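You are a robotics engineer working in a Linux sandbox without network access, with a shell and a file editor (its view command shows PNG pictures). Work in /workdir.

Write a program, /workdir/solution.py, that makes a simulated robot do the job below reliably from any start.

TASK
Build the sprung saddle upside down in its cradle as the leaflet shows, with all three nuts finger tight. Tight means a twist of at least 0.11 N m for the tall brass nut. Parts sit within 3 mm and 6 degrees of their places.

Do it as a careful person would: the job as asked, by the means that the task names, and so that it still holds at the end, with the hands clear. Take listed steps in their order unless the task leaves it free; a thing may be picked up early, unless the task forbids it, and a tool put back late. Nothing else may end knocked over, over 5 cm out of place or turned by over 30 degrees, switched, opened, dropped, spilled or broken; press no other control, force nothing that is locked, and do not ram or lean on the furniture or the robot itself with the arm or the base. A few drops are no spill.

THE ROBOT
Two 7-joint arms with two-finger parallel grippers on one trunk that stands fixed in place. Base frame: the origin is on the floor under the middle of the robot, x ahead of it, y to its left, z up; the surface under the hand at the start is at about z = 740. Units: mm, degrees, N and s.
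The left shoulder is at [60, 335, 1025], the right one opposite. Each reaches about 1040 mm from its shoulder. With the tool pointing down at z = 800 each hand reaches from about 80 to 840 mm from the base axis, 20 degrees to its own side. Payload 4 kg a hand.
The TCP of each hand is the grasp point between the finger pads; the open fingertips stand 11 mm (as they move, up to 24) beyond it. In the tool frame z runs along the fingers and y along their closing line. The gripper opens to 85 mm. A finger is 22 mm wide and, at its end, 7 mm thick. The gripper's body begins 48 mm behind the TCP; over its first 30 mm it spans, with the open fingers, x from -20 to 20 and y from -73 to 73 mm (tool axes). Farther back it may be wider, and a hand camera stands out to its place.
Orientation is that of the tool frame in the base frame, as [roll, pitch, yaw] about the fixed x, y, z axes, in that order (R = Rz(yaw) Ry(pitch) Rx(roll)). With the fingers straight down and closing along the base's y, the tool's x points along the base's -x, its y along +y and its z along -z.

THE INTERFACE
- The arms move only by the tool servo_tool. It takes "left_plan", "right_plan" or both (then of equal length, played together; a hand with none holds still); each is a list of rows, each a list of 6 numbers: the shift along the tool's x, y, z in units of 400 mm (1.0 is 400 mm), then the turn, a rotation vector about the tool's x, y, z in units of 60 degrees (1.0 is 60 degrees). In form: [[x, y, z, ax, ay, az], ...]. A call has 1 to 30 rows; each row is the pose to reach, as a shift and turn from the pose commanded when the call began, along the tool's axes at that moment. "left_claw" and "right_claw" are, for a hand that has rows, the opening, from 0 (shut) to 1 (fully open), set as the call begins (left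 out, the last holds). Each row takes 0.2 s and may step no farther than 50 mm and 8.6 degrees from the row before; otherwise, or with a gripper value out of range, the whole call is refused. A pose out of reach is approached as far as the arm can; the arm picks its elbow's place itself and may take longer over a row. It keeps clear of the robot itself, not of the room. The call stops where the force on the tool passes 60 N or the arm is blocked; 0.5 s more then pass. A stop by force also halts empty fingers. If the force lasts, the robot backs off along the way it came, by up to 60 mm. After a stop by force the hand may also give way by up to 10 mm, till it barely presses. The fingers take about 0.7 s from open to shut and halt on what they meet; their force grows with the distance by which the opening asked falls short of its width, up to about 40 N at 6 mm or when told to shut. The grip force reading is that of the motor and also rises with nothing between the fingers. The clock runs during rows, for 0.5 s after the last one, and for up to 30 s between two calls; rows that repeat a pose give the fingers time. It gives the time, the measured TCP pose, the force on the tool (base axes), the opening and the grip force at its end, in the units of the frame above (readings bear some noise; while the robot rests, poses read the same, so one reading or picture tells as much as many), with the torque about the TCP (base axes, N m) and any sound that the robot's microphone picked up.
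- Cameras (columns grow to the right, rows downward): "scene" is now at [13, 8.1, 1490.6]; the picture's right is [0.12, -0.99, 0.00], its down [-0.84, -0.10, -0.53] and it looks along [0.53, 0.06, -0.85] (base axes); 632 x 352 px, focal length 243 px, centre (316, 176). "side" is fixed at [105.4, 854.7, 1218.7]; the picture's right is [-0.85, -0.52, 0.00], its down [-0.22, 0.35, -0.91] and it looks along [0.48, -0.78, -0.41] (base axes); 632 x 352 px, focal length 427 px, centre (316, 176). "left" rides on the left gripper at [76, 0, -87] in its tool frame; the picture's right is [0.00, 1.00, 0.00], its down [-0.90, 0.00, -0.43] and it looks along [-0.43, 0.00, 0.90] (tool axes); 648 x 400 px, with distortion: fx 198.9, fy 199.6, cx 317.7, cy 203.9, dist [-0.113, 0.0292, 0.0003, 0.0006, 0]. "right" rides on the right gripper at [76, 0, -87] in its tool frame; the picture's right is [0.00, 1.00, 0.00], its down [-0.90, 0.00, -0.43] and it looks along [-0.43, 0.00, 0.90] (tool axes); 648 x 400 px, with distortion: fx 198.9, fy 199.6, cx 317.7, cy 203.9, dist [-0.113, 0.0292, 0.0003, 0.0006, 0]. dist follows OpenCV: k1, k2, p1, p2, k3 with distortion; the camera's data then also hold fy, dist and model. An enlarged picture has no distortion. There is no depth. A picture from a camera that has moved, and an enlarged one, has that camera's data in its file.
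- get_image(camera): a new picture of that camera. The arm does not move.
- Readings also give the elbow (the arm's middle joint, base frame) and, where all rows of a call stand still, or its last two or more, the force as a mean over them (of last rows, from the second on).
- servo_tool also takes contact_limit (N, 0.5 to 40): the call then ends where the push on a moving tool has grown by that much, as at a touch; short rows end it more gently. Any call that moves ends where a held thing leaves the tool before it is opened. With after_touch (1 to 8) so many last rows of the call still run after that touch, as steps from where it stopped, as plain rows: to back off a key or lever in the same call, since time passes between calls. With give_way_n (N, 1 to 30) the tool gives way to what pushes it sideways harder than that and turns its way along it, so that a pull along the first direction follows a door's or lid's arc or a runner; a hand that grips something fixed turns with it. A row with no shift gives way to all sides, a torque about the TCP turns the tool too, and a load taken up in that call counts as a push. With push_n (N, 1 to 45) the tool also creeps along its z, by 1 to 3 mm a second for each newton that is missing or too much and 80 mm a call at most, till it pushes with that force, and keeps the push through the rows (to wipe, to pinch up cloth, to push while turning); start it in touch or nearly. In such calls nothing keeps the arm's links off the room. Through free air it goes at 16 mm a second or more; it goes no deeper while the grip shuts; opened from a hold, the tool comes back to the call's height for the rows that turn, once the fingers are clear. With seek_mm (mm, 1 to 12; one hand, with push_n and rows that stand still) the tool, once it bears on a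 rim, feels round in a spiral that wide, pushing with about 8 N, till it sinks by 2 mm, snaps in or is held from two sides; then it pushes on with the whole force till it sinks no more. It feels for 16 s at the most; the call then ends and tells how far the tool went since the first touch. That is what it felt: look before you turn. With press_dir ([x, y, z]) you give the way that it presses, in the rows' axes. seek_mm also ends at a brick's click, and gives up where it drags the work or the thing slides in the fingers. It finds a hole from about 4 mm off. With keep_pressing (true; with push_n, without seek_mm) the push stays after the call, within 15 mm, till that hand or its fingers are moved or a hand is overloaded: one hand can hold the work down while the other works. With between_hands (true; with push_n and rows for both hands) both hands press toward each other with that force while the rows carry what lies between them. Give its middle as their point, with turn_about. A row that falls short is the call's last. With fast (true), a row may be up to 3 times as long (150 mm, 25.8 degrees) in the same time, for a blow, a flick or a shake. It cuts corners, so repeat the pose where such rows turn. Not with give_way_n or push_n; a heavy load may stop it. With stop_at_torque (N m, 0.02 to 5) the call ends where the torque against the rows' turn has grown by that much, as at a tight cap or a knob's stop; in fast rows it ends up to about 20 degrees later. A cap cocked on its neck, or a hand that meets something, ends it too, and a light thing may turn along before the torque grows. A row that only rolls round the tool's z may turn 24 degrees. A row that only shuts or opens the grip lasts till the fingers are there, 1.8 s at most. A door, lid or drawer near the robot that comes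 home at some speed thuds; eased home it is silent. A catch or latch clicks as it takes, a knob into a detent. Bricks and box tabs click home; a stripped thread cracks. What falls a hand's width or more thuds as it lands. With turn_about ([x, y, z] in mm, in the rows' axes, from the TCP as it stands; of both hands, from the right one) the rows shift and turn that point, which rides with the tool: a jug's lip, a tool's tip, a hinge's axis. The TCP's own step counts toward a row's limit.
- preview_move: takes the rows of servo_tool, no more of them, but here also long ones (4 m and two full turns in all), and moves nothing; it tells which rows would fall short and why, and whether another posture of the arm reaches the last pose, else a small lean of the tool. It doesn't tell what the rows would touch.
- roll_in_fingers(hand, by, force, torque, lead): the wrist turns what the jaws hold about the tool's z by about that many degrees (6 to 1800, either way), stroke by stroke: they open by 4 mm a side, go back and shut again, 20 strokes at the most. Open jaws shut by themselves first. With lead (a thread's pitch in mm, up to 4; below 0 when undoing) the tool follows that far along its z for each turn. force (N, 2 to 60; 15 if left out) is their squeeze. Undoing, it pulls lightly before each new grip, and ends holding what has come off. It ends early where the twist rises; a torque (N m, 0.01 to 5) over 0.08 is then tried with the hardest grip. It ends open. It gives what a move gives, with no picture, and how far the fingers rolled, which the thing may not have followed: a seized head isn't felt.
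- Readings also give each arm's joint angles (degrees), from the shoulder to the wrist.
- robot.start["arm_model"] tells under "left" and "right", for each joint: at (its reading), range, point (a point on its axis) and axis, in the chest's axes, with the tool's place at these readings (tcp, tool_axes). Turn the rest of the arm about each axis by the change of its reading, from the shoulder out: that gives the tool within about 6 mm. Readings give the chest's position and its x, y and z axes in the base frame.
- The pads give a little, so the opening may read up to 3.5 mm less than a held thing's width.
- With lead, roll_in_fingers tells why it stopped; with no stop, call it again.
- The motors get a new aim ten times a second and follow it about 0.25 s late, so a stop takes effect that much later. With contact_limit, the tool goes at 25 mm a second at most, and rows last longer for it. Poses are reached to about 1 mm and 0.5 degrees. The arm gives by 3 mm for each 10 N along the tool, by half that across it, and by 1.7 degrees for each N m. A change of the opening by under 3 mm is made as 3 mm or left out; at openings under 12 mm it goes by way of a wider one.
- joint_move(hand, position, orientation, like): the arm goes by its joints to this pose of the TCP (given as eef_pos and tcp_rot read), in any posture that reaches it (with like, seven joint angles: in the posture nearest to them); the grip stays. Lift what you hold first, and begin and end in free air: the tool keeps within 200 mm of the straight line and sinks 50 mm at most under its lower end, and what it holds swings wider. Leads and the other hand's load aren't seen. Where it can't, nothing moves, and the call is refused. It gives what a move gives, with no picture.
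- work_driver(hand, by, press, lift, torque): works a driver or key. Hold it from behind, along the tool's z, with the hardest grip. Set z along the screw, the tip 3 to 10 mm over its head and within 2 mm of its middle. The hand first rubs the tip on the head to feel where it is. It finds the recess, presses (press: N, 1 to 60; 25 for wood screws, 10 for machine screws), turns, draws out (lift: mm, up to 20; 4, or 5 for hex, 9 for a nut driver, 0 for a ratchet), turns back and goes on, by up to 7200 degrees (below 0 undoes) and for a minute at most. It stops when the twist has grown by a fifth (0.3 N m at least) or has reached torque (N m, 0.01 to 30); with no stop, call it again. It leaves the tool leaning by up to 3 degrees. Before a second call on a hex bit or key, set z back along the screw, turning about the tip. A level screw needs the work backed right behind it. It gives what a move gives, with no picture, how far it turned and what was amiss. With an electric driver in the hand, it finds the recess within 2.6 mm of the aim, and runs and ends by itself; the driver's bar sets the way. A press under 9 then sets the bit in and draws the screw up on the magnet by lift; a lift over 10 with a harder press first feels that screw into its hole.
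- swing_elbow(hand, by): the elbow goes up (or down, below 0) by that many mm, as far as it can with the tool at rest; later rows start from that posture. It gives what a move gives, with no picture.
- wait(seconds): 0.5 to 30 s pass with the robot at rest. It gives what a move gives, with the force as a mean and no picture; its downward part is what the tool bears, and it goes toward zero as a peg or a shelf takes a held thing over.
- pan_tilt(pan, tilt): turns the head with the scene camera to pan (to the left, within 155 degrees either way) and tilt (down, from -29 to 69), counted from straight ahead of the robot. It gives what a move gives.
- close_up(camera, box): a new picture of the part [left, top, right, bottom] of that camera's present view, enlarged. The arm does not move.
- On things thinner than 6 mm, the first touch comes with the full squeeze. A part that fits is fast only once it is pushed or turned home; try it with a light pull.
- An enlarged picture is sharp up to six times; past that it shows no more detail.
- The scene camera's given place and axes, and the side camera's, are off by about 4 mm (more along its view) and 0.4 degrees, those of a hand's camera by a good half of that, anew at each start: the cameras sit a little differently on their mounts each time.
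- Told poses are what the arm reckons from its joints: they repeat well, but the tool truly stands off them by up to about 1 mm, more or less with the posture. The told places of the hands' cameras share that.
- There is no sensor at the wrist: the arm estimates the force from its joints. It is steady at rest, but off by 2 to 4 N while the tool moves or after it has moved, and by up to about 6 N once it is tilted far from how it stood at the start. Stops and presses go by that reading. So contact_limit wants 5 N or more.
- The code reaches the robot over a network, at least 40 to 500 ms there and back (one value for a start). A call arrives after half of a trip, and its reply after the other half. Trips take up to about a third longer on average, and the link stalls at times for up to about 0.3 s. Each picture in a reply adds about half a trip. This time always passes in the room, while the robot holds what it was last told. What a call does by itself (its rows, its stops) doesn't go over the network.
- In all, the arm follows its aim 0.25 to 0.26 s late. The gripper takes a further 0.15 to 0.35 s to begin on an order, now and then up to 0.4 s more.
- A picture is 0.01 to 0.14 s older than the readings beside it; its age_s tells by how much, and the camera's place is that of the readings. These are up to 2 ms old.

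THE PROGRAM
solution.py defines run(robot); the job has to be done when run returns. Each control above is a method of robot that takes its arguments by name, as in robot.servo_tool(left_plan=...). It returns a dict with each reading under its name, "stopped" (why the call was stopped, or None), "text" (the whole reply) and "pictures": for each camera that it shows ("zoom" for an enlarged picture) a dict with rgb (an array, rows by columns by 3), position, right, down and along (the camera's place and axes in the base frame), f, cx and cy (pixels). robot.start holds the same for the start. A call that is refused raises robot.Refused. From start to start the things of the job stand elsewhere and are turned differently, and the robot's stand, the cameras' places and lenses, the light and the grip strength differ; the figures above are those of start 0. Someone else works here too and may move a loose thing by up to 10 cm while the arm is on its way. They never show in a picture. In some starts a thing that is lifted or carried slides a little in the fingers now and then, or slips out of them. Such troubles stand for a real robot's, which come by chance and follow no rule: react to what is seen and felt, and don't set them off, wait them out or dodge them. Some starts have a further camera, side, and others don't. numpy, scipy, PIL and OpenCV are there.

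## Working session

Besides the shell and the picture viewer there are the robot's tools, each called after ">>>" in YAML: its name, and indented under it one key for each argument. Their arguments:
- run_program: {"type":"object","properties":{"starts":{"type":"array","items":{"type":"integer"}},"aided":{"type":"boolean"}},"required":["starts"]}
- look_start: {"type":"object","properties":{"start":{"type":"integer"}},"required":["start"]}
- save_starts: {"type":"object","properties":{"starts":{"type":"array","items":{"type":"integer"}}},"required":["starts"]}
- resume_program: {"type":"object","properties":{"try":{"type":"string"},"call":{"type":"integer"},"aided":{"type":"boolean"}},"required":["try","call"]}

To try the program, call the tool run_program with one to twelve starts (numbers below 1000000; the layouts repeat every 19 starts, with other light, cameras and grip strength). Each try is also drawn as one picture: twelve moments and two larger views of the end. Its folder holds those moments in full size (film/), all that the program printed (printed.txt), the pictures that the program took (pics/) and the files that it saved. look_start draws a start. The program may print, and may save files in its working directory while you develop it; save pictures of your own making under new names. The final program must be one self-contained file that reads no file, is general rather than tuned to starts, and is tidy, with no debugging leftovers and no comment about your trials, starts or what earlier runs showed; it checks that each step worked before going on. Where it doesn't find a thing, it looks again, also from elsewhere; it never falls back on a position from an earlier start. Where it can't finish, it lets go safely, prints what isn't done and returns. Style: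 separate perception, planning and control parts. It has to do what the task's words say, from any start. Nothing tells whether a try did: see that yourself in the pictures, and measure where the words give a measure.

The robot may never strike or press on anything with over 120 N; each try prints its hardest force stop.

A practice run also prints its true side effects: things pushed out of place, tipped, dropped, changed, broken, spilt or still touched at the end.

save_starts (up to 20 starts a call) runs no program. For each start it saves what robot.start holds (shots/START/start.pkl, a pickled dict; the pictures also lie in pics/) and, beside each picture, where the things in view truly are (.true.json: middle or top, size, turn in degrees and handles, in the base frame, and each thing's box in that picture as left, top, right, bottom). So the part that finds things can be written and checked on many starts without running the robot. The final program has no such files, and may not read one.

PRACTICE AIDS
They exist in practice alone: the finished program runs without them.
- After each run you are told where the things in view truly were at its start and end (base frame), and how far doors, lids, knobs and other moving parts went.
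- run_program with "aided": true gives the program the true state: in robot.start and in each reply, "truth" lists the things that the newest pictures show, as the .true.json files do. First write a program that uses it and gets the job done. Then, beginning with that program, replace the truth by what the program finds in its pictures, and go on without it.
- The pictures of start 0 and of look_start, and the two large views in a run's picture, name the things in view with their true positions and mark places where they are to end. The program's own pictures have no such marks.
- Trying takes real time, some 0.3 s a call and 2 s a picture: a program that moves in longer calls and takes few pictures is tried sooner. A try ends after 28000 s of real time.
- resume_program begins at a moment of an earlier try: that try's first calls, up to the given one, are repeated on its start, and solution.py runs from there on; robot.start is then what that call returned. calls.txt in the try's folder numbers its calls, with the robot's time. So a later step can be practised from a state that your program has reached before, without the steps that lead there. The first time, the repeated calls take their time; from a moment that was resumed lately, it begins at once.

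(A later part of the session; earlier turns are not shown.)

```bash
cd /workdir; cat src/e_plan.py
```

```text
# ======================================================================================
# Planning: what an arm can reach, and what the gripper must keep clear of
# ======================================================================================

SHOULDERS = {"left": np.array([60.0, 335.0, 1025.0]), "right": np.array([60.0, -335.0, 1025.0])}
UPPER_ARM, FOREARM, WRIST_TO_TCP = 421.0, 314.5, 310.0
POINTING_DOWN = np.diag([1.0, -1.0, -1.0])


def attitude(yaw, pitch=0.0):
    """The tool pointing down with its camera toward yaw; pitch leans the wrist toward the camera."""
    return turn(Z, yaw) @ turn(Y, pitch) @ POINTING_DOWN


def wrist_of(tool):
    return tool[:3, 3] - WRIST_TO_TCP * tool[:3, 2]


def backed(tool, distance):
    return shifted(tool, -distance * tool[:3, 2])


def signed_angle(a, b, axis):
    return math.degrees(math.atan2(np.cross(a, b) @ axis, a @ b))


def posture(side, tool):
    """With the elbow up: shoulder-to-wrist distance, forearm roll, wrist bend and wrist roll."""
    to_wrist = wrist_of(tool) - SHOULDERS[side]
    reach = np.linalg.norm(to_wrist)
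    across = unit(np.cross(Z, to_wrist))
    cosine = (UPPER_ARM ** 2 + reach ** 2 - FOREARM ** 2) / (2 * UPPER_ARM * reach)
    elbow = turn(across, -math.degrees(math.acos(min(1.0, cosine)))) @ unit(to_wrist) * UPPER_ARM
    forearm = unit(to_wrist - elbow)
    hinge = unit(np.cross(forearm, tool[:3, 2]))
    return (reach, signed_angle(across, hinge, forearm), angle(forearm, tool[:3, 2]),
            signed_angle(hinge, -tool[:3, 1], -tool[:3, 2]))


def strain(side, tool):
    """How near a pose is to the arm's limits: 0 is easy, infinity is out of reach."""
    reach, forearm_roll, bend, roll = posture(side, tool)
    across = heading(wrist_of(tool) - SHOULDERS[side]) * (1 if side == "right" else -1)
    if not (262 < reach < 724 and 10 < bend < 110 and abs(forearm_roll) < 100 and abs(roll) < 150 and across < 66):
        return math.inf
    return (max(0, across - 45) / 8 + max(0, reach - 680) / 15 + max(0, 300 - reach) / 20 + max(0, 22 - bend) / 10 + max(0, bend - 95) / 10
            + max(0, abs(roll) - 100) / 30 + abs(roll) / 400 + max(0, abs(forearm_roll) - 50) / 40)


def lean_and_yaw(side, tool, roll=0.0):
    """Splits an attitude into a lean and a yaw, the yaw counted on from the given wrist roll."""
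    lean = swing(-Z, tool[:3, 2])
    outward = heading(wrist_of(tool) - SHOULDERS[side])
    return turn_vector(lean), outward + roll + wrap(heading(lean.T @ tool[:3, 0]) - outward - roll)


def straight_path(side, start, end, stride, roll=0.0):
    """Poses a row apart from start to end; the tool turns the way that its wrist allows."""
    (lean_a, yaw_a), (lean_b, yaw_b) = lean_and_yaw(side, start, roll), lean_and_yaw(side, end)
    if abs(wrap(yaw_b - yaw_a)) < 20 and abs(roll) < 150:
        yaw_b = yaw_a + wrap(yaw_b - yaw_a)
    shift = end[:3, 3] - start[:3, 3]
    rows = max(1, math.ceil(np.linalg.norm(shift) / stride),
               math.ceil(math.hypot(yaw_b - yaw_a, np.linalg.norm(lean_b - lean_a)) / 8))
    return [pose(start[:3, 3] + share * shift,
                 turn(lean_a + share * (lean_b - lean_a)) @ attitude(yaw_a + share * (yaw_b - yaw_a)))
            for share in np.arange(1, rows + 1) / rows]


def path_through(side, waypoints, stride, roll=0.0):
    poses = waypoints[:1]
    for waypoint in waypoints[1:]:
        poses += straight_path(side, poses[-1], waypoint, stride, roll)
        roll = 0.0
    return poses[1:]


@functools.cache
def gripper_shape(opening):
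    solids = fingers(opening) + HOUSING
    return solids, np.vstack([edge_points(fingers(opening), 6), edge_points(HOUSING, 15)])


class Obstacles:
    """Tells how near the gripper comes to a set of bodies."""

    def __init__(self, bodies):
        self.bodies = bodies
        rims = [carry(body.at, edge_points(body.solids, 5)) for body in bodies]
        self.points = np.vstack(rims)
        self.owners = np.repeat(np.arange(len(rims)), [len(rim) for rim in rims])
        self.lows, self.highs = np.array([rim.min(0) for rim in rims]), np.array([rim.max(0) for rim in rims])
        self.margins = np.array([body.margin for body in bodies])

    def gaps(self, tool, opening, horizon, load=None):
        """The room left to each body beyond its margin, counted up to the horizon."""
        solids, points = gripper_shape(round(opening))
        points = carry(tool, points if load is None else np.vstack([points, load]))
        gaps = self.margins + horizon
        lows, highs = self.lows - gaps[:, None], self.highs + gaps[:, None]
        near = (lows < points.max(0)).all(1) & (highs > points.min(0)).all(1)
        for k in np.flatnonzero(near):
            inside = points[((points > lows[k]) & (points < highs[k])).all(1)]
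            if len(inside):
                gaps[k] = min(gaps[k], self.bodies[k].distance(inside).min())
        local = carry(inverse(tool), self.points)
        close = (np.abs(local - (20, 0, -150)) < np.array([80, 75, 180]) + horizon + 15).all(1) & near[self.owners]
        if close.any():
            np.minimum.at(gaps, self.owners[close], Body(solids).distance(local[close]))
        return gaps - self.margins

    def crowding(self, tool, opening, horizon=8.0):
        """0 if all bodies are beyond the horizon, infinity if one is too near."""
        gaps = self.gaps(tool, opening, horizon)
        return math.inf if gaps.min() < 0 else float((1 - gaps / horizon).sum())


def plan_route(side, start, end, roll, opening, load, scene, obstacles):
    """Waypoints that take the gripper and its load from start to end, or None."""
    comfort = 25.0
    allowed = np.minimum(obstacles.gaps(start, opening, comfort, load), obstacles.gaps(end, opening, comfort, load))
    routes = [[end]]
    floor = scene.board[2, 3]
    for height in (110, 165, 220, 300):
        a, b = (shifted(tool, Z * max(0, floor + height - tool[2, 3])) for tool in (start, end))
        routes.append([a, b, end])
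        for hub_x in (60, -40):
            hubs = []
            for tool in (a, b):
                x, y, z = carry(inverse(scene.board), tool[:3, 3])
                place = carry(scene.board, (min(x, hub_x), y, z))
                hubs.append(pose(place, attitude(lean_and_yaw(side, tool)[1])))
            routes.append([a, *hubs, b, end])
    for waypoints in routes:
        poses = path_through(side, [start, *waypoints], 20.0, roll)
        reaches = [posture(side, tool)[0] for tool in poses]
        if max(reaches) < 730 and min(reaches) > 255 and all(
                (obstacles.gaps(tool, opening, comfort, load) > allowed - 1).all() for tool in poses):
            return waypoints
    return None


def viewpoint(camera, target, distance, yaw, pitch, ahead, aside=0.0):
    """The tool pose from which its camera sees target so many degrees ahead (to the fingers) and aside."""
    rotation = attitude(yaw, pitch)
    ray = rotation @ unit([-math.tan(math.radians(ahead)), math.tan(math.radians(aside)), 1])
    return pose(target - distance * ray - rotation @ camera[:3, 3], rotation)


def plan_views(side, camera, target, distance, directions, obstacles, yaws=range(-120, 121, 30)):
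    """Tool poses of one attitude that see the target in these (ahead, aside) directions, and their cost."""
    outward = heading(target - SHOULDERS[side])
    options = []
    for yaw, pitch in itertools.product(yaws, (0, -12, 12, -25, 25)):
        tools = [viewpoint(camera, target, distance, outward + yaw, pitch, *direction) for direction in directions]
        options.append((np.mean([strain(side, tool) for tool in tools]) + abs(pitch) / 10, tools))
    for cost, tools in sorted(options, key=lambda option: option[0]):
        if cost < math.inf and all(obstacles.gaps(tool, 60, 20).min() >= 19 for tool in tools):
            return cost, tools
    return math.inf, None


# ======================================================================================
# Planning: how to take a part and where to put it
# ======================================================================================

APPROACH = 55.0
STEEPEST_LEAN = 52.0


@dataclass
class Transfer:
    """A way to move a part: the tool's poses as it takes the part and as it lets go."""
    side: str
    pick: np.ndarray
    opening: float
    put: np.ndarray
    drop: float     # how far the part falls when it is let go
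    cost: float


def grasp(kind, pitch, bite, slide):
    """The tool's pose in the frame of a part that it holds."""
    rotation = attitude(0, pitch)
    return pose(kind.grip - rotation @ (slide, 0, fingertip(kind.width) - bite), rotation)


def grip_frames(part, any_turn):
    """The part's frame, turned about its z to each way that the pads may close on it, with a cost."""
    kind = part.kind
    ends = [part.at, part.at @ pose(rotation=turn(Y, 180))] if kind.two_ended else [part.at]
    for end in (end for end in ends if end[2, 2] > -0.2):
        level = heading(-end[2, :2]) if end[2, 2] < 0.995 else 0.0
        spins = [(spin, 0.0) for spin in kind.flats or ()]
        if not kind.flats or any_turn and not kind.keyed:
            spins += [(level + spin, 1.5 * bool(kind.flats)) for spin in range(0, 360, 15)]
        for spin, cost in spins:
            frame = end @ pose(rotation=turn(Z, spin))
            if abs(frame[2, 1]) < 0.4:
                yield frame, spin, cost + 3 * abs(frame[2, 1])


def pick_options(part, sides, pitches, any_turn):
    """(cost, side, spin, pitch, bite, slide, tool) for all grasps within reach, cheapest first."""
    kind, options = part.kind, []
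    slides = (0,) if kind is NUT and not any_turn else (0, 3.5, -3.5, 7, -7)
    for (frame, spin, cost), pitch in itertools.product(grip_frames(part, any_turn), pitches):
        tool = frame @ grasp(kind, pitch, kind.bites[0], 0)
        lean = angle(tool[:3, 2], -Z)
        for side, fee in sides.items():
            effort = cost + fee + max(strain(side, tool), strain(side, backed(tool, APPROACH))) if lean <= STEEPEST_LEAN else math.inf
            if effort < math.inf:
                effort += abs(pitch) / (25 if any_turn else 5) + (lean / 40) ** 2
                options += [(effort + rank + abs(slide) / (6 if any_turn else 2), side, spin, pitch, bite, slide,
                             frame @ grasp(kind, pitch, bite, slide))
                            for rank, bite in enumerate(kind.bites) for slide in slides]
    return sorted(options, key=lambda option: option[0])


def plan_transfer(part, sides, pitches, any_turn, places, obstacles):
    """The best way to take a part to one of the places; places(side, spin, pitch) lists
    (cost, the part's frame there, how far it must be lifted on the way), cheapest first."""
    kind = part.kind

    @functools.cache
    def best_put(side, spin, pitch, bite, slide):
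        best = math.inf, None, 0
        for cost, place in places(side, spin, pitch)[:24]:
            if cost >= best[0]:
                break
            for drop in (0, 2, 4, 6):
                tool = shifted(place @ grasp(kind, pitch, bite, slide), Z * drop)
                crowding = obstacles.crowding(tool, kind.width)
                if crowding < math.inf:
                    total = cost + drop / 2 + crowding + obstacles.crowding(tool, kind.width + 10)
                    best = min(best, (total, tool, drop), key=lambda option: option[0])
                    break
        return best

    best, tried = None, 0
    for cost, side, spin, pitch, bite, slide, tool in pick_options(part, sides, pitches, any_turn):
        if best and (cost >= best.cost or tried > 40):
            break
        if not places(side, spin * kind.keyed, pitch) or obstacles.crowding(tool, kind.width) == math.inf:
            continue
        room, opening = min((max(obstacles.crowding(backed(tool, back), kind.width + play) for back in (0, 25, APPROACH))
                             + 10 / play, kind.width + play) for play in (14, 8))
        if room < math.inf:
            put_cost, put, drop = best_put(side, spin * kind.keyed, pitch, bite, slide)
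            tried += put_cost < math.inf
            if cost + room + put_cost < (best.cost if best else math.inf):
                best = Transfer(side, tool, opening, put, drop, cost + room + put_cost)
    return best


def headroom(step):
    """How far over its place a part is clear of its studs."""
    return STUD_TIPS[step.studs[0], 2] - step.place[2, 3] - (0 if step.kind is FRAME else step.kind.low)


def lookout(tool, step):
    """From over its place, where the hand goes to see the studs past the part."""
    aside = {FRAME: 25 * X, BRACKET: 25 * Y}.get(step.kind, (step.kind.width / 2 + 18) * X)
    return shifted(tool, 12 * Z - tool[:3, :3] @ aside * (1, 1, 0))


def plan_fitting(scene, part, step, sides):
    """A way to take the part straight to its place on the saddle, or None."""
    kind, goal = part.kind, scene.saddle @ step.place
    if kind is NUT:
        goal = shifted(goal, Z * (headroom(step) - 2))

    @functools.cache
    def places(side, spin, pitch):
        found = []
        for yaw in [spin] if kind.keyed else range(0, 360, 15):
            frame = goal @ pose(rotation=turn(Z, yaw))
            tool = frame @ grasp(kind, pitch, kind.bites[0], 0)
            over = shifted(tool, Z * (2 if kind is NUT else headroom(step)))
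            found.append((max(strain(side, at) for at in (tool, shifted(over, 12 * Z), lookout(over, step))), frame))
        return sorted((place for place in found if place[0] < math.inf), key=lambda place: place[0])

    pitches = (0,) if kind is NUT else (0, 10, -10, 20, -20, 30, -30)
    return plan_transfer(part, sides, pitches, False, places, Obstacles(scene.bodies(without=part)))


def free_spots(scene, part, step):
    """Clear spots on the board from which an arm can take a part to its place, with a cost."""
    bodies = scene.bodies(without=part)[2:]
    over = scene.saddle @ step.place
    spots = []
    for x, y in itertools.product(range(-110, 111, 44), range(-370, 371, 37)):
        point = carry(scene.board, (x, y, 0))
        room = min(body.distance(point[None] + 12 * Z)[0] for body in bodies)
        onward = min(sum(strain(side, pose(at + height * Z, attitude(heading(at - SHOULDERS[side]))))
                         for at, height in ((point, 20), (point, 90), (over[:3, 3], headroom(step) + 45)))
                     for side in SHOULDERS)
        if room > part.kind.width / 2 + 25 and onward < math.inf:
            spots.append((onward + 40 / room + np.linalg.norm(point - part.at[:3, 3]) / 500, point))
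    return sorted(spots, key=lambda spot: spot[0])


def plan_standing(scene, part, step, sides):
    """A way to stand the part upright on a clear spot of the board, or None."""
    kind, spots = part.kind, free_spots(scene, part, step)[:20]

    @functools.cache
    def reachable(side, lean):
        found = []
        for (cost, point), yaw in itertools.product(spots, range(0, 360, 30)):
            tool = pose(point + 20 * Z, attitude(yaw, lean))
            found.append((cost + max(strain(side, tool), strain(side, shifted(tool, 50 * Z))), point, yaw))
        return sorted((spot for spot in found if spot[0] < math.inf), key=lambda spot: spot[0])[:12]

    @functools.cache
    def places(side, spin, pitch):
        found = []
        for topple in (0, 12, 24):
            lean = pitch - math.copysign(topple, pitch)
            if topple <= abs(pitch) and abs(lean) <= STEEPEST_LEAN:
                for cost, point, yaw in reachable(side, lean):
                    rotation = turn(Z, yaw) @ turn(Y, lean - pitch)
                    found.append((cost + topple / 6 + (lean / 40) ** 2, pose(point + Z * kind.depth(rotation), rotation)))
        return sorted(found, key=lambda place: place[0])

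    pitches = [sign * pitch for pitch in (0, 12, 24, 36, 45, 52, 64, 76) for sign in (1, -1)][1:]
    return plan_transfer(part, sides, pitches, True, places, Obstacles(scene.bodies(without=part)))
```

```bash
cd /workdir; cat src/g_control.py dev/mech.py dev/truthlib.py dev/lib.py dev/build.py
```

```text
# ======================================================================================
# Control: the arms, their grippers and the cameras
# ======================================================================================


class Hitch(Exception):
    """A move or a check did not go as planned; the step can be tried again."""


class Rig:
    """The robot with its newest readings."""

    def __init__(self, robot):
        self.robot, self.readings = robot, dict(robot.start)
        self.arms = {side: Arm(self, side) for side in ("right", "left")}
        self.head = Head(self)

    def call(self, control, **arguments):
        try:
            reply = getattr(self.robot, control)(**arguments)
        except self.robot.Refused as refusal:
            raise Hitch(f"{control} was refused: {refusal}") from refusal
        self.readings.update(reply)
        return reply

    def close_up(self, camera, at, target, radius):
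        """An enlarged picture, from a camera at this pose, of at least so many mm around the target."""
        lens = self.robot.start["pictures"][camera]
        local = carry(inverse(at), target)
        flat = local[:2] / local[2]
        k1, k2 = lens.get("dist", (0, 0))[:2]
        square = flat @ flat
        pixel = lens["f"] * flat * (1 + k1 * square + k2 * square ** 2) + [lens["cx"], lens["cy"]]
        full = np.array(lens["rgb"].shape[1::-1], float)
        size = full * np.clip(2 * radius * lens["f"] * math.sqrt(1 + square) / local[2] / full[1], 1 / 6, 0.8)
        corner = np.clip(pixel - size / 2, 0, full - size)
        reply = self.call("close_up", camera=camera, box=[*map(float, corner), *map(float, corner + size)])
        return reply["pictures"]["zoom"]


class Head:
    """The camera on the head."""

    def __init__(self, rig):
        self.rig, self.mount = rig, pose()
        self.told = told_pose(rig.robot.start["pictures"]["scene"])

    def turn_to(self, pan, tilt):
        """Turns the head and gives its whole view."""
        self.rig.call("pan_tilt", pan=pan, tilt=tilt)
        picture = self.rig.call("get_image", camera="scene")["pictures"]["scene"]
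        self.told = told_pose(picture)
        return View(picture, self.told, self.mount)

    def look(self, target, radius):
        picture = self.rig.close_up("scene", self.told @ self.mount, target, radius)
        return View(picture, told_pose(picture), self.mount)


class Arm:
    """One arm with its gripper and camera."""

    def __init__(self, rig, side):
        self.rig, self.side = rig, side
        self.mount = inverse(self.at) @ told_pose(rig.robot.start["pictures"][side])

    def reading(self, name):
        return np.array(self.rig.readings[f"{self.side}_{name}"], float)

    @property
    def at(self):
        return pose(self.reading("eef_pos"),
                    Rotation.from_euler("xyz", self.reading("tcp_rot"), degrees=True).as_matrix())

    @property
    def opening(self):
        return float(self.reading("grip_width"))

    @property
    def roll(self):
        return self.reading("joint angles")[6] * (1 if self.side == "right" else -1)

    def look(self, target, radius):
        picture = self.rig.close_up(self.side, self.at @ self.mount, target, radius)
        return View(picture, self.at, self.mount, [Body(fingers(self.opening + 0.5), self.at)])

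    def follow(self, poses, opening=None, **options):
        """Plays poses as rows; gives the reason if the arm was stopped."""
        origin = self.at
        if opening is not None:
            options[f"{self.side}_claw"] = float(np.clip(opening / FULL_OPENING, 0, 1))
        for first in range(0, len(poses), 21):
            steps = [inverse(origin) @ at for at in poses[first:first + 21]]
            rows = [[*map(float, step[:3, 3] / 400), *map(float, turn_vector(step[:3, :3]) / 60)] for step in steps]
            reply = self.rig.call("servo_tool", **{f"{self.side}_plan": rows}, **options)
            if reply["stopped"]:
                return reply["stopped"]
            origin = origin @ steps[-1]
        return None

    def move(self, *waypoints, stride=40.0, rest=1, **options):
        poses = path_through(self.side, [self.at, *waypoints], stride, self.roll)
        return self.follow(poses + poses[-1:] * rest, **options)

    def glide(self, *waypoints, **options):
        """Moves through free air."""
        stopped = self.move(*waypoints, **options)
        if stopped:
            raise Hitch(f"the {self.side} arm stopped: {stopped}")

    def error(self, target):
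        """How far the tool is off a pose, in mm; a degree counts as 2 mm."""
        off = inverse(target) @ self.at
        return max(np.linalg.norm(off[:3, 3]), 2 * np.linalg.norm(turn_vector(off[:3, :3])))

    def settle(self, target, tolerance=0.4):
        """Takes out what the arm falls short of a pose."""
        for _ in range(4):
            if self.error(target) < tolerance:
                return
            self.glide(target, stride=10)
        if self.error(target) > 4 * tolerance:
            raise Hitch(f"the {self.side} arm does not get to its aim")

    def set_opening(self, opening):
        self.follow([self.at] * 2, opening)
        for _ in range(3):
            before = self.opening
            self.rig.call("wait", seconds=0.5)
            if abs(self.opening - before) < 0.4:
                break

    def raise_elbow(self):
        to_wrist = unit(wrist_of(self.at) - SHOULDERS[self.side])
        elbow = self.reading("elbow") - SHOULDERS[self.side]
        if angle(np.cross(to_wrist, elbow), np.cross(to_wrist, Z)) > 25:
            self.rig.call("swing_elbow", hand=self.side, by=200)
import pickle,traceback
np.set_printoptions(precision=2,suppress=True,linewidth=200)
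exec(open('/workdir/dev/truthlib.py').read()) if False else None
LOG=[]
def keep(tag,v,**kw):
    LOG.append(dict(tag=tag,pic=dict(rgb=v.rgb,f=v.f,cx=v.centre[0]+.5,cy=v.centre[1]+.5),carrier=v.carrier,mount=v.mount,screens=[(b.at) for b in v.screens],**kw))
def sh(T): return np.r_[T[:3,3],turn_vector(T[:3,:3])]
def run(robot):
    try: run2(robot)
    except Exception: traceback.print_exc(file=__import__('sys').stdout)
    pickle.dump(LOG,open('log.pkl','wb'))
def run2(robot):
    rig=Rig(robot); scene=true_scene(robot.start['truth']); B=scene.board[:3,3]; print('B',B,len(scene.loose))
    def travel(arm,to,opening=None,load=None,without=None):
        ob=Obstacles(scene.bodies(without))
        r=plan_route(arm.side,arm.at,to,arm.roll,max(arm.opening,opening or 0),load,scene,ob)
        if r is None: raise Hitch('no route')
        arm.glide(*r,opening=opening); arm.raise_elbow()
    def park(arm):
        s=1 if arm.side=='left' else -1
        y=s*min(520,s*B[1]+560); p=np.array([200,y,1130.])
        travel(arm,pose(p,attitude(heading(p-SHOULDERS[arm.side]))))
    for arm in rig.arms.values(): park(arm)
    rig.head.turn_to(0,55)
    saddles={}
    for arm in (rig.arms['left'],rig.arms['right']):
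        C=carry(scene.board,[30,-20,55]); views=[]; ob=Obstacles(scene.bodies())
        for yaws in ((-100,-70),(0,30,-30),(100,70)):
            c,t=plan_views(arm.side,arm.mount,C,250,[(18,0)],ob,yaws)
            if t is None: print('noview'); continue
            travel(arm,t[0],50); views.append(arm.look(C,140))
            if len(views)==2: pv=arm.look(carry(arm.at,[5,0,5]),45); pv.screens=[]; po=arm.opening
        m,sc=find_pads(pv,po)
        for v in views: v.mount=m
        arm.mount,f=find_saddle(views,scene.board,[(pv,Body(pad_edges(po),pv.carrier))])
        saddles[arm.side]=f.at; print(arm.side,'pads',round(sc,2),'saddle',round(f.score,2),sh(inverse(scene.board)@f.at),sh(inverse(m)@arm.mount))
        if arm.side=='left': park(arm)
    last=rig.arms['right']
    for step in STEPS:
        kind=step.kind; part=min((p for p in scene.loose if p.kind is kind),key=lambda p:p.tilt)
        plan=plan_fitting(scene,part,step,{last.side:0,**{s:1 for s in SHOULDERS if s!=last.side}})
        print('--',step,plan and plan.side,plan and round(plan.cost,1),'t',rig.readings['time'])
        arm=rig.arms[plan.side]
        if arm is not last: park(last); last=arm
        scene.saddle=saddles[arm.side]
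        pre=backed(plan.pick,APPROACH)
        travel(arm,pre,plan.opening); arm.settle(pre,1)
        v=arm.look(part.at[:3,3] if kind is not FRAME else carry(part.at,[-40,0,0]),{FRAME:110,BRACKET:70}.get(kind,32))
        g=search([v],kind.solids,[part.at],grid(4,.5))[0]
        f=refine([v],kind.solids,g.at,(2,2,.2,.1,.1,5 if kind is not FRAME else .5),reaches=(1,1,.7,.7,.5)); keep('pre',v,kind=kind.name,at=f.at,opening=arm.opening)
        print('   pre',round(f.score,2),f.at[:3,3]-part.at[:3,3])
        pick=shifted(plan.pick,f.at[:3,3]-part.at[:3,3]); part.at=f.at
        arm.glide(backed(pick,22),stride=15); arm.settle(backed(pick,22))
        s=arm.move(pick,stride=5,contact_limit=10); print('   down',s,sh(inverse(pick)@arm.at))
        arm.set_opening(0)
        print('   grip',arm.opening,arm.reading('grip_force'),arm.reading('ft_force'),sh(inverse(pick)@arm.at))
        hold=inverse(arm.at)@part.at; hold[1,3]-=carry(hold,kind.grip)[1]
        scene.loose.remove(part)
        s=arm.move(shifted(arm.at,Z*30),stride=8); print('   lift',s,arm.opening)
        put=shifted(plan.put,-plan.drop*Z); rise=2 if kind is NUT else headroom(step)
        look=lookout(shifted(put,Z*rise),step)
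        travel(arm,look,load=carry(hold,kind.rim[::3])); arm.settle(look,1)
        at=arm.at@hold
        v=arm.look(at[:3,3] if kind is not FRAME else carry(at,[-40,0,0]),{FRAME:100,BRACKET:60}.get(kind,kind.width/2+14))
        f=find_held(v,kind,at); keep('held',v,kind=kind.name,at=f.at,opening=arm.opening); h2=inverse(arm.at)@f.at
        print('   held',round(f.score,2),h2[:3,3]-hold[:3,3],turn_vector(h2[:3,:3]@hold[:3,:3].T),arm.opening); hold=h2
        studs=step.studs[:2]; mid=carry(scene.saddle,STUD_TIPS[list(studs)].mean(0)-5*Z)
        v=arm.look(mid,20 if len(studs)==1 else 70)
        f=find_studs(v,scene.saddle,studs,[Body(kind.hull or kind.solids,arm.at@hold),*scene.neighbours(mid)]); keep('stud',v,studs=studs,at=f.at,opening=arm.opening)
        print('   stud',round(f.score,2),sh(inverse(scene.saddle)@f.at))
        goal=f.at@step.place
        if not kind.keyed:
            now=arm.at@hold; a=now[:3,2]*np.sign(now[2,2]); goal=pose(goal[:3,3],swing(a,Z)@now[:3,:3])
        put=goal@inverse(hold); over=shifted(put,Z*(headroom(step)+3))
        arm.glide(shifted(over,Z*9),over,stride=15); arm.settle(over,.25); print('   over',sh(inverse(over)@arm.at),arm.reading('ft_force'))
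        if kind is NUT:
            s=arm.move(shifted(over,-Z*7),stride=1,contact_limit=6); print('   tip',s,sh(inverse(over)@arm.at),arm.reading('ft_force'))
            for by,tq in ((720,None),(1800,.15),(1800,.15)):
                r=rig.call('roll_in_fingers',hand=arm.side,by=by,lead=1.25,**({'torque':tq} if tq else {})); print('   roll',r['text'].split('\n')[0][:300],'|',r['stopped'],'|',[k for k in r if 'left' not in k and 'right' not in k],sh(inverse(put)@arm.at),arm.opening,arm.reading('ft_force'))
                if by==720: print(r['text'])
                v=arm.look(goal[:3,3],25); keep('rolled',v)
                if by==720: arm.move(shifted(arm.at,Z*2.5))
        else:
            s=arm.move(shifted(over,-Z*9),stride=1.5,contact_limit=6,rest=0); print('   enter',s,sh(inverse(over)@arm.at),arm.reading('ft_force'))
            if not s:
                if headroom(step)>18: s=arm.move(shifted(put,Z*8),stride=5,contact_limit=8,rest=0); print('   slide',s,sh(inverse(put)@arm.at),arm.reading('ft_force'))
                s=arm.move(shifted(put,Z*(plan.drop or -2)),stride=1.5,contact_limit=8); print('   seat',s,sh(inverse(put)@arm.at),arm.reading('ft_force'))
            arm.set_opening(kind.width+10)
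        arm.glide(shifted(arm.at,Z*(headroom(step)+25)),stride=15)
        part.at=goal; scene.fitted.append(part)
        v=arm.look(goal[:3,3],{FRAME:110,BRACKET:70}.get(kind,40)); keep('after',v,kind=kind.name,at=goal,opening=arm.opening)
        print('   truth',[(t['centre'],t['tilt']) for t in rig.readings.get('truth',[]) if np.linalg.norm(np.array(t['centre'])[:2]-goal[:2,3])<(100 if kind.keyed else 15) and kind.name.split()[-1] in t['name']],goal[:3,3])
    park(last)
KINDS={'tall brass nut':NUT,'orange buffer':BUFFER,'chrome coil spring':SPRING,'white nose bush':BUSH}
def true_pose(t,B):
    """approximate: the lean's direction is taken from the nearest board edge"""
    c=np.array(t['centre'],float); r=c-B; tilt=t['tilt']
    if tilt in (0,180): return pose(c,turn(Z,t['yaw']))
    d=(0 if r[0]>0 else 180) if abs(r[0])-150>abs(r[1])-410 else (90 if r[1]>0 else -90)
    if tilt>80: d=t['yaw']+90
    R=turn(Z,d)@turn(Y,tilt)
    ph=min(range(0,360,2),key=lambda p:abs(wrap(heading((R@turn(Z,p))[:,0])-t['yaw'])))
    return pose(c,R@turn(Z,ph))
def true_scene(truth):
    T={t['name']:t for t in truth}; B=np.array(T['brown saddle top']['centre'])-[30,0,54]
    scene=Scene(pose(B))
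    lf=T.get('saddle leaflet',dict(centre=B+[312,0,124],yaw=-90)); R=turn(Z,lf['yaw']+90)
    scene.leaflet=pose(np.r_[lf['centre'][:2],740]-R@X*96,R@turn(Y,27))
    scene.loose=[Part(k,scene.board@p,True) for k,p in RESTS]+[Part(KINDS[t['name']],true_pose(t,B),True) for t in truth if t['name'] in KINDS]
    return scene
import glob,pickle,sys,time
for _f in sorted(glob.glob('/workdir/src/[a-y]_*.py')): exec(compile(open(_f).read(),_f,'exec'))
np.set_printoptions(precision=2,suppress=True,linewidth=160)
def overlay(view, bodies, step=1.0, crop=None, scale=1, others=(), gamma=0.8):
    im=np.ascontiguousarray((255*(view.rgb[:,:,::-1]/255.)**gamma).astype(np.uint8)); o=np.zeros(2)
    if crop is not None:
        P,r=crop; c=view.pixels(np.array(P,float)); r=r/view.mm_per_pixel(np.array(P,float))
        scale=scale/(2*r); o=c-r
        M=np.array([[scale,0,-o[0]*scale],[0,scale,-o[1]*scale]]); n=int(round(2*r*scale))
        im=cv2.warpAffine(im,M,(n,n),flags=cv2.INTER_CUBIC)
    elif scale!=1: im=cv2.warpAffine(im,np.array([[scale,0,0],[0,scale,0.]]),(int(im.shape[1]*scale),int(im.shape[0]*scale)),flags=cv2.INTER_CUBIC)
    for k,b in enumerate(bodies):
        _,px,_=view.outline(b,step,others)
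        for p in (px-o)*scale: cv2.circle(im,(int(p[0]*16),int(p[1]*16)),10,[(255,0,255),(255,255,0),(0,255,0)][k%3],-1,cv2.LINE_AA,4)
    return im
def sheet(ims,cols,out='/workdir/dev/m1.png',labels=None):
    h=max(i.shape[0] for i in ims); w=max(i.shape[1] for i in ims); rows=(len(ims)+cols-1)//cols
    M=np.zeros((rows*h,cols*w,3),np.uint8)
    for k,i in enumerate(ims):
        M[k//cols*h:k//cols*h+i.shape[0],k%cols*w:k%cols*w+i.shape[1]]=i
        if labels: cv2.putText(M,str(labels[k]),(k%cols*w+3,k//cols*h+14),0,0.45,(0,255,255),1)
    cv2.imwrite(out,M)
def show(T): return np.round(T[:3,3],2), np.round(turn_vector(T[:3,:3]),2)
def plane(view, O, U, V, ur, vr, s=4., grid=10, gamma=.7):
    us=np.arange(ur[0],ur[1],1/s); vs=np.arange(vr[0],vr[1],1/s)
    uu,vv=np.meshgrid(us,vs)
    P=np.array(O,float)+uu[...,None]*np.array(U,float)+vv[...,None]*np.array(V,float)
    px=view.pixels(P).astype(np.float32)
    im=cv2.remap((255*(view.rgb[:,:,::-1]/255.)**gamma).astype(np.uint8),px,None,cv2.INTER_CUBIC)
    if grid:
        o=im.copy()
        for u in range(int(np.ceil(ur[0]/grid))*grid,int(ur[1]),grid):
            x=int((u-ur[0])*s); cv2.line(o,(x,0),(x,o.shape[0]),(0,255,255),1)
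        for v in range(int(np.ceil(vr[0]/grid))*grid,int(vr[1]),grid):
            y=int((v-vr[0])*s); cv2.line(o,(0,y),(o.shape[1],y),(0,255,255),1)
        im=cv2.addWeighted(im,.8,o,.2,0)
        for u in range(int(np.ceil(ur[0]/grid/2))*grid*2,int(ur[1]),grid*2): cv2.putText(im,str(u),(int((u-ur[0])*s),10),0,.35,(0,0,255))
        for v in range(int(np.ceil(vr[0]/grid/2))*grid*2,int(vr[1]),grid*2): cv2.putText(im,str(v),(0,int((v-vr[0])*s)),0,.35,(0,0,255))
    return im
def fit_dims(views, make, p0, sig, reaches=(3,3,2,2,1,1,.7,.7,.5,.5), step=0.7, others=()):
    """make(params dict)->list of Body. Fits params by moving edge samples (nearest neighbour correspondence)."""
    keys=[k for k in sig]; p=dict(p0)
    from scipy.spatial import cKDTree
    for reach in reaches:
        A=[];b=[];W=[]
        for v in views:
            for bi,body in enumerate(make(p)):
                pts,off,sl,w=edge_equations(v,body,step,reach,others)
                if not len(pts): continue
                def allpts(B):
                    e=carry(inverse(B.at),v.eye); ed=[x for s in B.solids for x in s.edges(e,step)]
                    return carry(B.at,np.vstack([x[0] for x in ed]))
                base=allpts(body); idx=cKDTree(base).query(pts)[1]; J=[]
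                for k in keys:
                    for h in (1e-4,-1e-4):
                        q=dict(p); q[k]+=h; n=allpts(make(q)[bi])
                        if len(n)==len(base): break
                    J.append(((n-base)[idx]*sl).sum(1)/h if len(n)==len(base) else np.zeros(len(idx)))
                A.append(np.array(J).T); b.append(off); W.append(w)
        A=np.vstack(A); b=np.concatenate(b); W=np.concatenate(W)
        S=np.diag([1/sig[k]**2 for k in keys]); d=np.array([p[k]-p0[k] for k in keys])
        x=np.linalg.solve(A.T@(A*W[:,None])/.09+S,A.T@(b*W)/.09-S@d)
        for k,dx in zip(keys,x): p[k]+=dx
    print('score',np.sqrt(W).mean(),{k:round(float(p[k]),2) for k in keys})
    return p
def logs(pattern='00[67]_start*'):
    for f in sorted(glob.glob(f'/workdir/runs/{pattern}/log.pkl')):
        D=pickle.load(open(f,'rb')); D['name']=f.split('/')[-2]; yield D
CIT=pose((75.75,0,-86.5),turn(Y,-25.47)@turn(Z,90))
def handview(e,mount=None):
    v=View(e['pic'],e['tool'],CIT@(pose() if mount is None else mount),[Body(fingers(e['opening']+.5),e['tool'])]); return v
def headview(e,mount=None): return View(e['pic'],told_pose(e['pic']),pose() if mount is None else mount)
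exec(open('/workdir/dev/truthlib.py').read())
def layout(s):
    import json
    seen={}
    for f in glob.glob(f'/workdir/shots/{s}/pics/*.true.json'):
        for t in json.load(open(f))['things']: seen[(t['name'],tuple(t['centre']))]=t
    return list(seen.values())
def logview(e): return View(e['pic'],e['carrier'],e['mount'],[Body(fingers(e['opening']+.5),e['carrier'])] if 'opening' in e else [])
BYNAME={k.name:k for k in (SEAT,CAP,BUFFER,BUSH,SPRING,NUT,FRAME,BRACKET)}
def logsheet(run,tags=None,cols=4,scale=.5,sel=slice(None),out='/workdir/dev/m1.png'):
    L=[e for e in pickle.load(open(f'/workdir/runs/{run}/log.pkl','rb')) if tags is None or e['tag'] in tags][sel]; ims=[]
    for e in L:
        v=logview(e); b=[Body(BYNAME[e['kind']].solids,e['at'])] if 'kind' in e else [Body([s for k in e['studs'] for s in stud_end(*STUD_TIPS[k])],e['at'])] if 'studs' in e else []
        ims.append(overlay(v,b,step=5*v.mm_per_pixel(b[0].at[:3,3])/scale if b else 1,scale=scale))
    sheet(ims,cols,out,labels=[e['tag'] for e in L])
import glob,sys
s='\n\n'.join(open(f).read() for f in sorted(glob.glob('/workdir/src/[a-y]_*.py')))
for extra in sys.argv[1:]: s+='\n\n'+open(extra).read()
open('/workdir/solution.py','w').write(s)
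compile(s,'solution.py','exec')
```

View /workdir/start0/pics/000_scene.png

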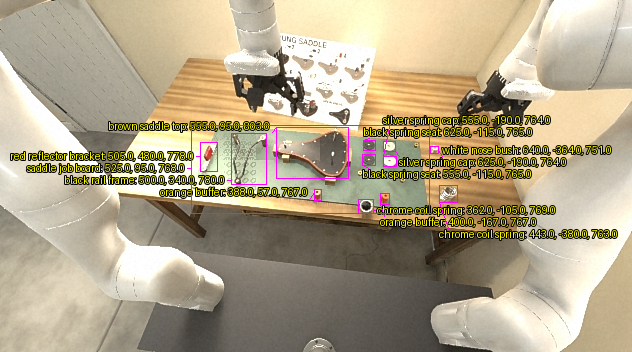

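```bash
cd /workdir; ls runs; ls runs/009_start0; cat runs/009_start0/printed.txt; cat runs/009_start0/calls.txt | cut -c1-220 | tail -30; cat shots/0/pics/*scene.true.json | python3 -c "
import json,sys
d=json.load(sys.stdin)
for t in d['things']: print(t)"
```

```text
002_start0
003_start0
004_start1
005_start4
006_start21
006_start28
007_start19
007_start20
007_start22
007_start23
007_start24
007_start25
007_start26
007_start29
007_start31
007_start35
008_start0
009_start0
009_start19
010_start19
calls.txt
film
film.png
log.pkl
pics
printed.txt
solution.py
B [525.  95. 749.] 14
left pads 0.82 saddle 0.8 [-0.02 -0.1   0.2  -0.    0.01  0.05] [-0.13  0.34 -0.05  0.19  0.07  0.01]
right pads 0.81 saddle 0.79 [ 0.6   0.71  0.56  0.02 -0.02  0.02] [ 0.12 -0.2   0.03 -0.11 -0.06  0.01]
-- spring seat on the far rear stud right 5.7 t 50.4
   pre 0.38 [ 0.59  0.74 -0.12]
   down None [-0.16 -0.25  0.12  0.3  -0.2  -0.1 ]
   grip 44.5 39.3 [-0.4  0.9  2.7] [-0.09 -0.18 -0.18  0.3  -0.2  -0.1 ]
   lift None 44.5
   held 0.4 [-0.8  -0.02  1.02] [ 0.03  0.94 -0.51] 44.5
   stud 0.74 [ 0.1  -0.05  0.   -0.    0.    0.  ]
   over [ 0.15  0.2   0.58 -0.06 -0.34  0.2 ] [-0.1  0.8  1.5]
   enter None [ 0.15  0.39  5.78  0.33 -0.14 -0.3 ] [-1.4  0.4  6.9]
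   slide None [-0.22  0.02 -4.91  0.14  0.26  0.2 ] [1.1 0.3 1.7]
   seat None [-0.04 -0.   -2.72 -0.37  0.06 -0.3 ] [0.7 0.1 1.7]
   truth [([611.0, 18.0, 793.0], 0)] [610.71  17.67 792.57]
-- spring seat on the near rear stud right 5.7 t 88.2
   pre 0.43 [ 0.76  0.35 -0.12]
   down None [ 0.28  0.06 -0.19  0.1   0.    0.1 ]
   grip 44.5 39.5 [0.1 0.2 2.5] [ 0.28  0.06 -0.29  0.1   0.    0.1 ]
   lift None 44.5
Traceback (most recent call last):
  File "solution.py", line 1206, in run
    try: run2(robot)
         ~~~~^^^^^^^
  File "solution.py", line 1259, in run2
    travel(arm,look,load=carry(hold,kind.rim[::3])); arm.settle(look,1)
    ~~~~~~^^^^^^^^^^^^^^^^^^^^^^^^^^^^^^^^^^^^^^^^^
  File "solution.py", line 1215, in travel
    arm.glide(*r,opening=opening); arm.raise_elbow()
    ~~~~~~~~~^^^^^^^^^^^^^^^^^^^^
  File "solution.py", line 1148, in glide
    raise Hitch(f"the {self.side} arm stopped: {stopped}")
<run_path>.Hitch: the right arm stopped: stopped in row 7 (right hand): the held thing left the tool; the commanded pose is now the measured one
31 61.8 s servo_tool
32 62.7 s servo_tool
33 63.7 s servo_tool
34 65.5 s servo_tool
35 67.3 s servo_tool
36 68.4 s wait
37 70.0 s servo_tool
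38 72.0 s servo_tool
39 72.0 s close_up
40 72.3 s close_up
41 74.1 s servo_tool
42 75.0 s servo_tool
43 76.0 s servo_tool
44 77.0 s servo_tool
45 77.9 s servo_tool
46 79.7 s servo_tool
47 82.7 s servo_tool
48 83.8 s servo_tool
49 85.0 s servo_tool
50 86.0 s wait
51 88.2 s servo_tool
52 88.3 s close_up
53 91.3 s servo_tool
54 91.4 s close_up
55 93.0 s servo_tool
56 94.8 s servo_tool
57 96.8 s servo_tool
58 97.9 s wait
59 99.4 s servo_tool
60 101.5 s servo_tool
{'name': 'black spring seat', 'centre': [625.0, -115.0, 765.0], 'size': [46.0, 46.0, 8.0], 'yaw': -90.0, 'tilt': 0, 'foot_top_z': [761.0, 769.0], 'box': [363, 140, 375, 150]}
{'name': 'orange buffer', 'centre': [388.0, 57.0, 767.0], 'size': [23.0, 23.0, 36.0], 'yaw': -4.0, 'tilt': 0, 'foot_top_z': [749.0, 785.0], 'box': [314, 189, 321, 200]}
{'name': 'chrome coil spring', 'centre': [362.0, -105.0, 769.0], 'size': [42.0, 42.0, 46.0], 'yaw': 72.0, 'tilt': 20, 'foot_top_z': [738.0, 799.0], 'box': [358, 199, 373, 213]}
{'name': 'silver spring cap', 'centre': [625.0, -190.0, 764.0], 'size': [46.0, 46.0, 7.0], 'yaw': -90.0, 'tilt': 0, 'foot_top_z': [761.0, 768.0], 'box': [383, 141, 395, 151]}
{'name': 'black spring seat', 'centre': [555.0, -115.0, 765.0], 'size': [46.0, 46.0, 8.0], 'yaw': -90.0, 'tilt': 0, 'foot_top_z': [761.0, 769.0], 'box': [362, 154, 375, 165]}
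{'name': 'orange buffer', 'centre': [400.0, -167.0, 767.0], 'size': [23.0, 23.0, 36.0], 'yaw': 150.0, 'tilt': 0, 'foot_top_z': [749.0, 785.0], 'box': [380, 193, 389, 204]}
{'name': 'chrome coil spring', 'centre': [443.0, -380.0, 763.0], 'size': [42.0, 42.0, 46.0], 'yaw': 80.0, 'tilt': 0, 'foot_top_z': [740.0, 786.0], 'box': [439, 185, 457, 202]}
{'name': 'silver spring cap', 'centre': [555.0, -190.0, 764.0], 'size': [46.0, 46.0, 7.0], 'yaw': -90.0, 'tilt': 0, 'foot_top_z': [761.0, 768.0], 'box': [383, 156, 396, 166]}
{'name': 'white nose bush', 'centre': [640.0, -364.0, 751.0], 'size': [22.0, 22.0, 22.0], 'yaw': -25.0, 'tilt': 0, 'foot_top_z': [740.0, 762.0], 'box': [430, 146, 438, 153]}
{'name': 'black rail frame', 'centre': [500.0, 340.0, 780.0], 'size': [199.0, 133.0, 42.0], 'yaw': 0.0, 'tilt': 0, 'foot_top_z': [759.0, 801.0], 'box': [231, 133, 266, 184]}
{'name': 'red reflector bracket', 'centre': [505.0, 480.0, 778.0], 'size': [24.0, 133.0, 34.0], 'yaw': -90.0, 'tilt': 0, 'foot_top_z': [761.0, 795.0], 'box': [200, 142, 217, 171]}
{'name': 'tall brass nut', 'centre': [649.0, -298.0, 754.0], 'size': [14.0, 16.0, 11.0], 'yaw': 105.0, 'tilt': 0, 'foot_top_z': [749.0, 760.0]}
{'name': 'tall brass nut', 'centre': [496.0, -86.0, 754.0], 'size': [14.0, 16.0, 11.0], 'yaw': -149.0, 'tilt': 0, 'foot_top_z': [749.0, 760.0]}
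{'name': 'tall brass nut', 'centre': [484.0, -235.0, 754.0], 'size': [14.0, 16.0, 11.0], 'yaw': -132.0, 'tilt': 0, 'foot_top_z': [749.0, 760.0]}
{'name': 'brown saddle top', 'centre': [555.0, 95.0, 803.0], 'size': [260.0, 205.0, 109.0], 'yaw': -90.0, 'tilt': 0, 'foot_top_z': [749.0, 858.0], 'box': [276, 127, 348, 178]}
{'name': 'saddle job board', 'centre': [525.0, 95.0, 768.0], 'size': [820.0, 300.0, 56.0], 'yaw': -90.0, 'tilt': 0, 'foot_top_z': [740.0, 796.0], 'box': [191, 125, 429, 213]}
```

```bash
cd /workdir; ls runs/009_start0/film runs/008_start0/film; cat runs/008_start0/printed.txt; cat runs/008_start0/calls.txt | tail -8; cat runs/009_start19/printed.txt
```

```text
runs/008_start0/film:
00_0s.png
01_8s.png
02_15s.png
03_16s.png
04_23s.png
05_28s.png
06_41s.png
07_48s.png
08_57s.png
09_62s.png
10_68s.png
11_71s.png

runs/009_start0/film:
00_0s.png
01_15s.png
02_16s.png
03_28s.png
04_34s.png
05_49s.png
06_57s.png
07_68s.png
08_74s.png
09_85s.png
10_91s.png
11_102s.png
B [525.  95. 749.] 14
left pads 0.81 saddle 0.8 [ 0.02  0.    0.2  -0.    0.01  0.04] [-0.13  0.33 -0.03  0.19  0.06  0.01]
right pads 0.81 saddle 0.8 [ 0.42  0.55  0.61  0.02 -0.    0.01] [ 0.05 -0.26  0.04 -0.15 -0.03 -0.02]
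-- spring seat on the far rear stud right 5.7 t 50.1
   pre 0.39 [ 0.69  0.39 -0.11]
   down None [-0.2   0.22  0.43  0.2   0.    0.1 ]
   grip 44.5 19.0 [ 0.7 -0.3  1.9] [-0.06  0.36  0.13 -0.2  -0.3   0.1 ]
   lift None 44.5
Traceback (most recent call last):
  File "solution.py", line 1206, in run
    try: run2(robot)
         ~~~~^^^^^^^
  File "solution.py", line 1259, in run2
    travel(arm,look,load=carry(hold,kind.rim[::3])); arm.settle(look,1)
    ~~~~~~^^^^^^^^^^^^^^^^^^^^^^^^^^^^^^^^^^^^^^^^^
  File "solution.py", line 1215, in travel
    arm.glide(*r,opening=opening); arm.raise_elbow()
    ~~~~~~~~~^^^^^^^^^^^^^^^^^^^^
  File "solution.py", line 1148, in glide
    raise Hitch(f"the {self.side} arm stopped: {stopped}")
<run_path>.Hitch: the right arm stopped: stopped in row 7 (right hand): the held thing left the tool; the commanded pose is now the measured one
31 61.3 s servo_tool
32 62.2 s servo_tool
33 63.2 s servo_tool
34 65.0 s servo_tool
35 66.5 s servo_tool
36 67.6 s wait
37 69.1 s servo_tool
38 70.8 s servo_tool
B [525.  95. 749.] 14
left pads 0.8 saddle 0.74 [-0.02  0.07  0.17 -0.01 -0.   -0.1 ] [-0.13 -0.05 -0.02 -0.04  0.04 -0.08]
right pads 0.78 saddle 0.77 [ 0.07  0.01  0.25 -0.    0.02 -0.02] [ 0.17 -0.09  0.03 -0.06 -0.08 -0.  ]
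-- spring seat on the far rear stud right 5.7 t 53.5
   pre 0.5 [ 0.05 -0.07 -0.15]
   down None [-0.2   0.13 -0.31 -0.2   0.   -0.2 ]
   grip 44.4 35.8 [0.3 0.1 0.3] [ 0.02 -0.22 -0.71  0.1  -0.2   0.2 ]
   lift None 44.4
   held 0.51 [-0.53 -0.04  1.1 ] [ 0.02  0.07 -0.09] 44.4
   stud 0.8 [ 0.1   0.15 -0.   -0.    0.   -0.  ]
   over [-0.1   0.37 -0.63 -0.28  0.18  0.  ] [-0.2  0.1 -1.5]
   enter None [-0.14  0.33  8.87  0.12 -0.02  0.  ] [-0.7 -1.1 -1.2]
   slide stopped in row 4 (right hand): the force on the tool changed by as much as was asked; the commanded pose now lies on the row's line, as far along as the tool got [  0.33   0.47 -55.83   0.12  -0.02   0.  ] [-0.1  0.3 -1.2]
   seat None [-0.66 -0.29 -2.63  0.12  0.08  0.  ] [ 0.3  0.  -0.7]
   truth [([610.0, 18.0, 793.0], 0)] [610.17  17.14 792.22]
-- spring seat on the near rear stud right 5.7 t 100.9
   pre 0.45 [ 0.25  0.26 -0.15]
   down None [-0.07  0.14 -0.11 -0.3  -0.3  -0.  ]
   grip 44.4 35.7 [-0.5  0.  -0.4] [-0.07  0.14 -0.31 -0.3  -0.3  -0.  ]
   lift None 44.4
   held 0.51 [-1.34 -0.04  1.37] [-0.02 -0.11  0.05] 44.4
   stud 0.79 [ 0.88 -0.34 -0.   -0.    0.   -0.  ]
Traceback (most recent call last):
  File "solution.py", line 1206, in run
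    try: run2(robot)
         ~~~~^^^^^^^
  File "solution.py", line 1272, in run2
    arm.glide(shifted(over,Z*9),over,stride=15); arm.settle(over,.25); print('   over',sh(inverse(over)@arm.at),arm.reading('ft_force'))
                                                 ~~~~~~~~~~^^^^^^^^^^
  File "solution.py", line 1162, in settle
    raise Hitch(f"the {self.side} arm does not get to its aim")
<run_path>.Hitch: the right arm does not get to its aim
```

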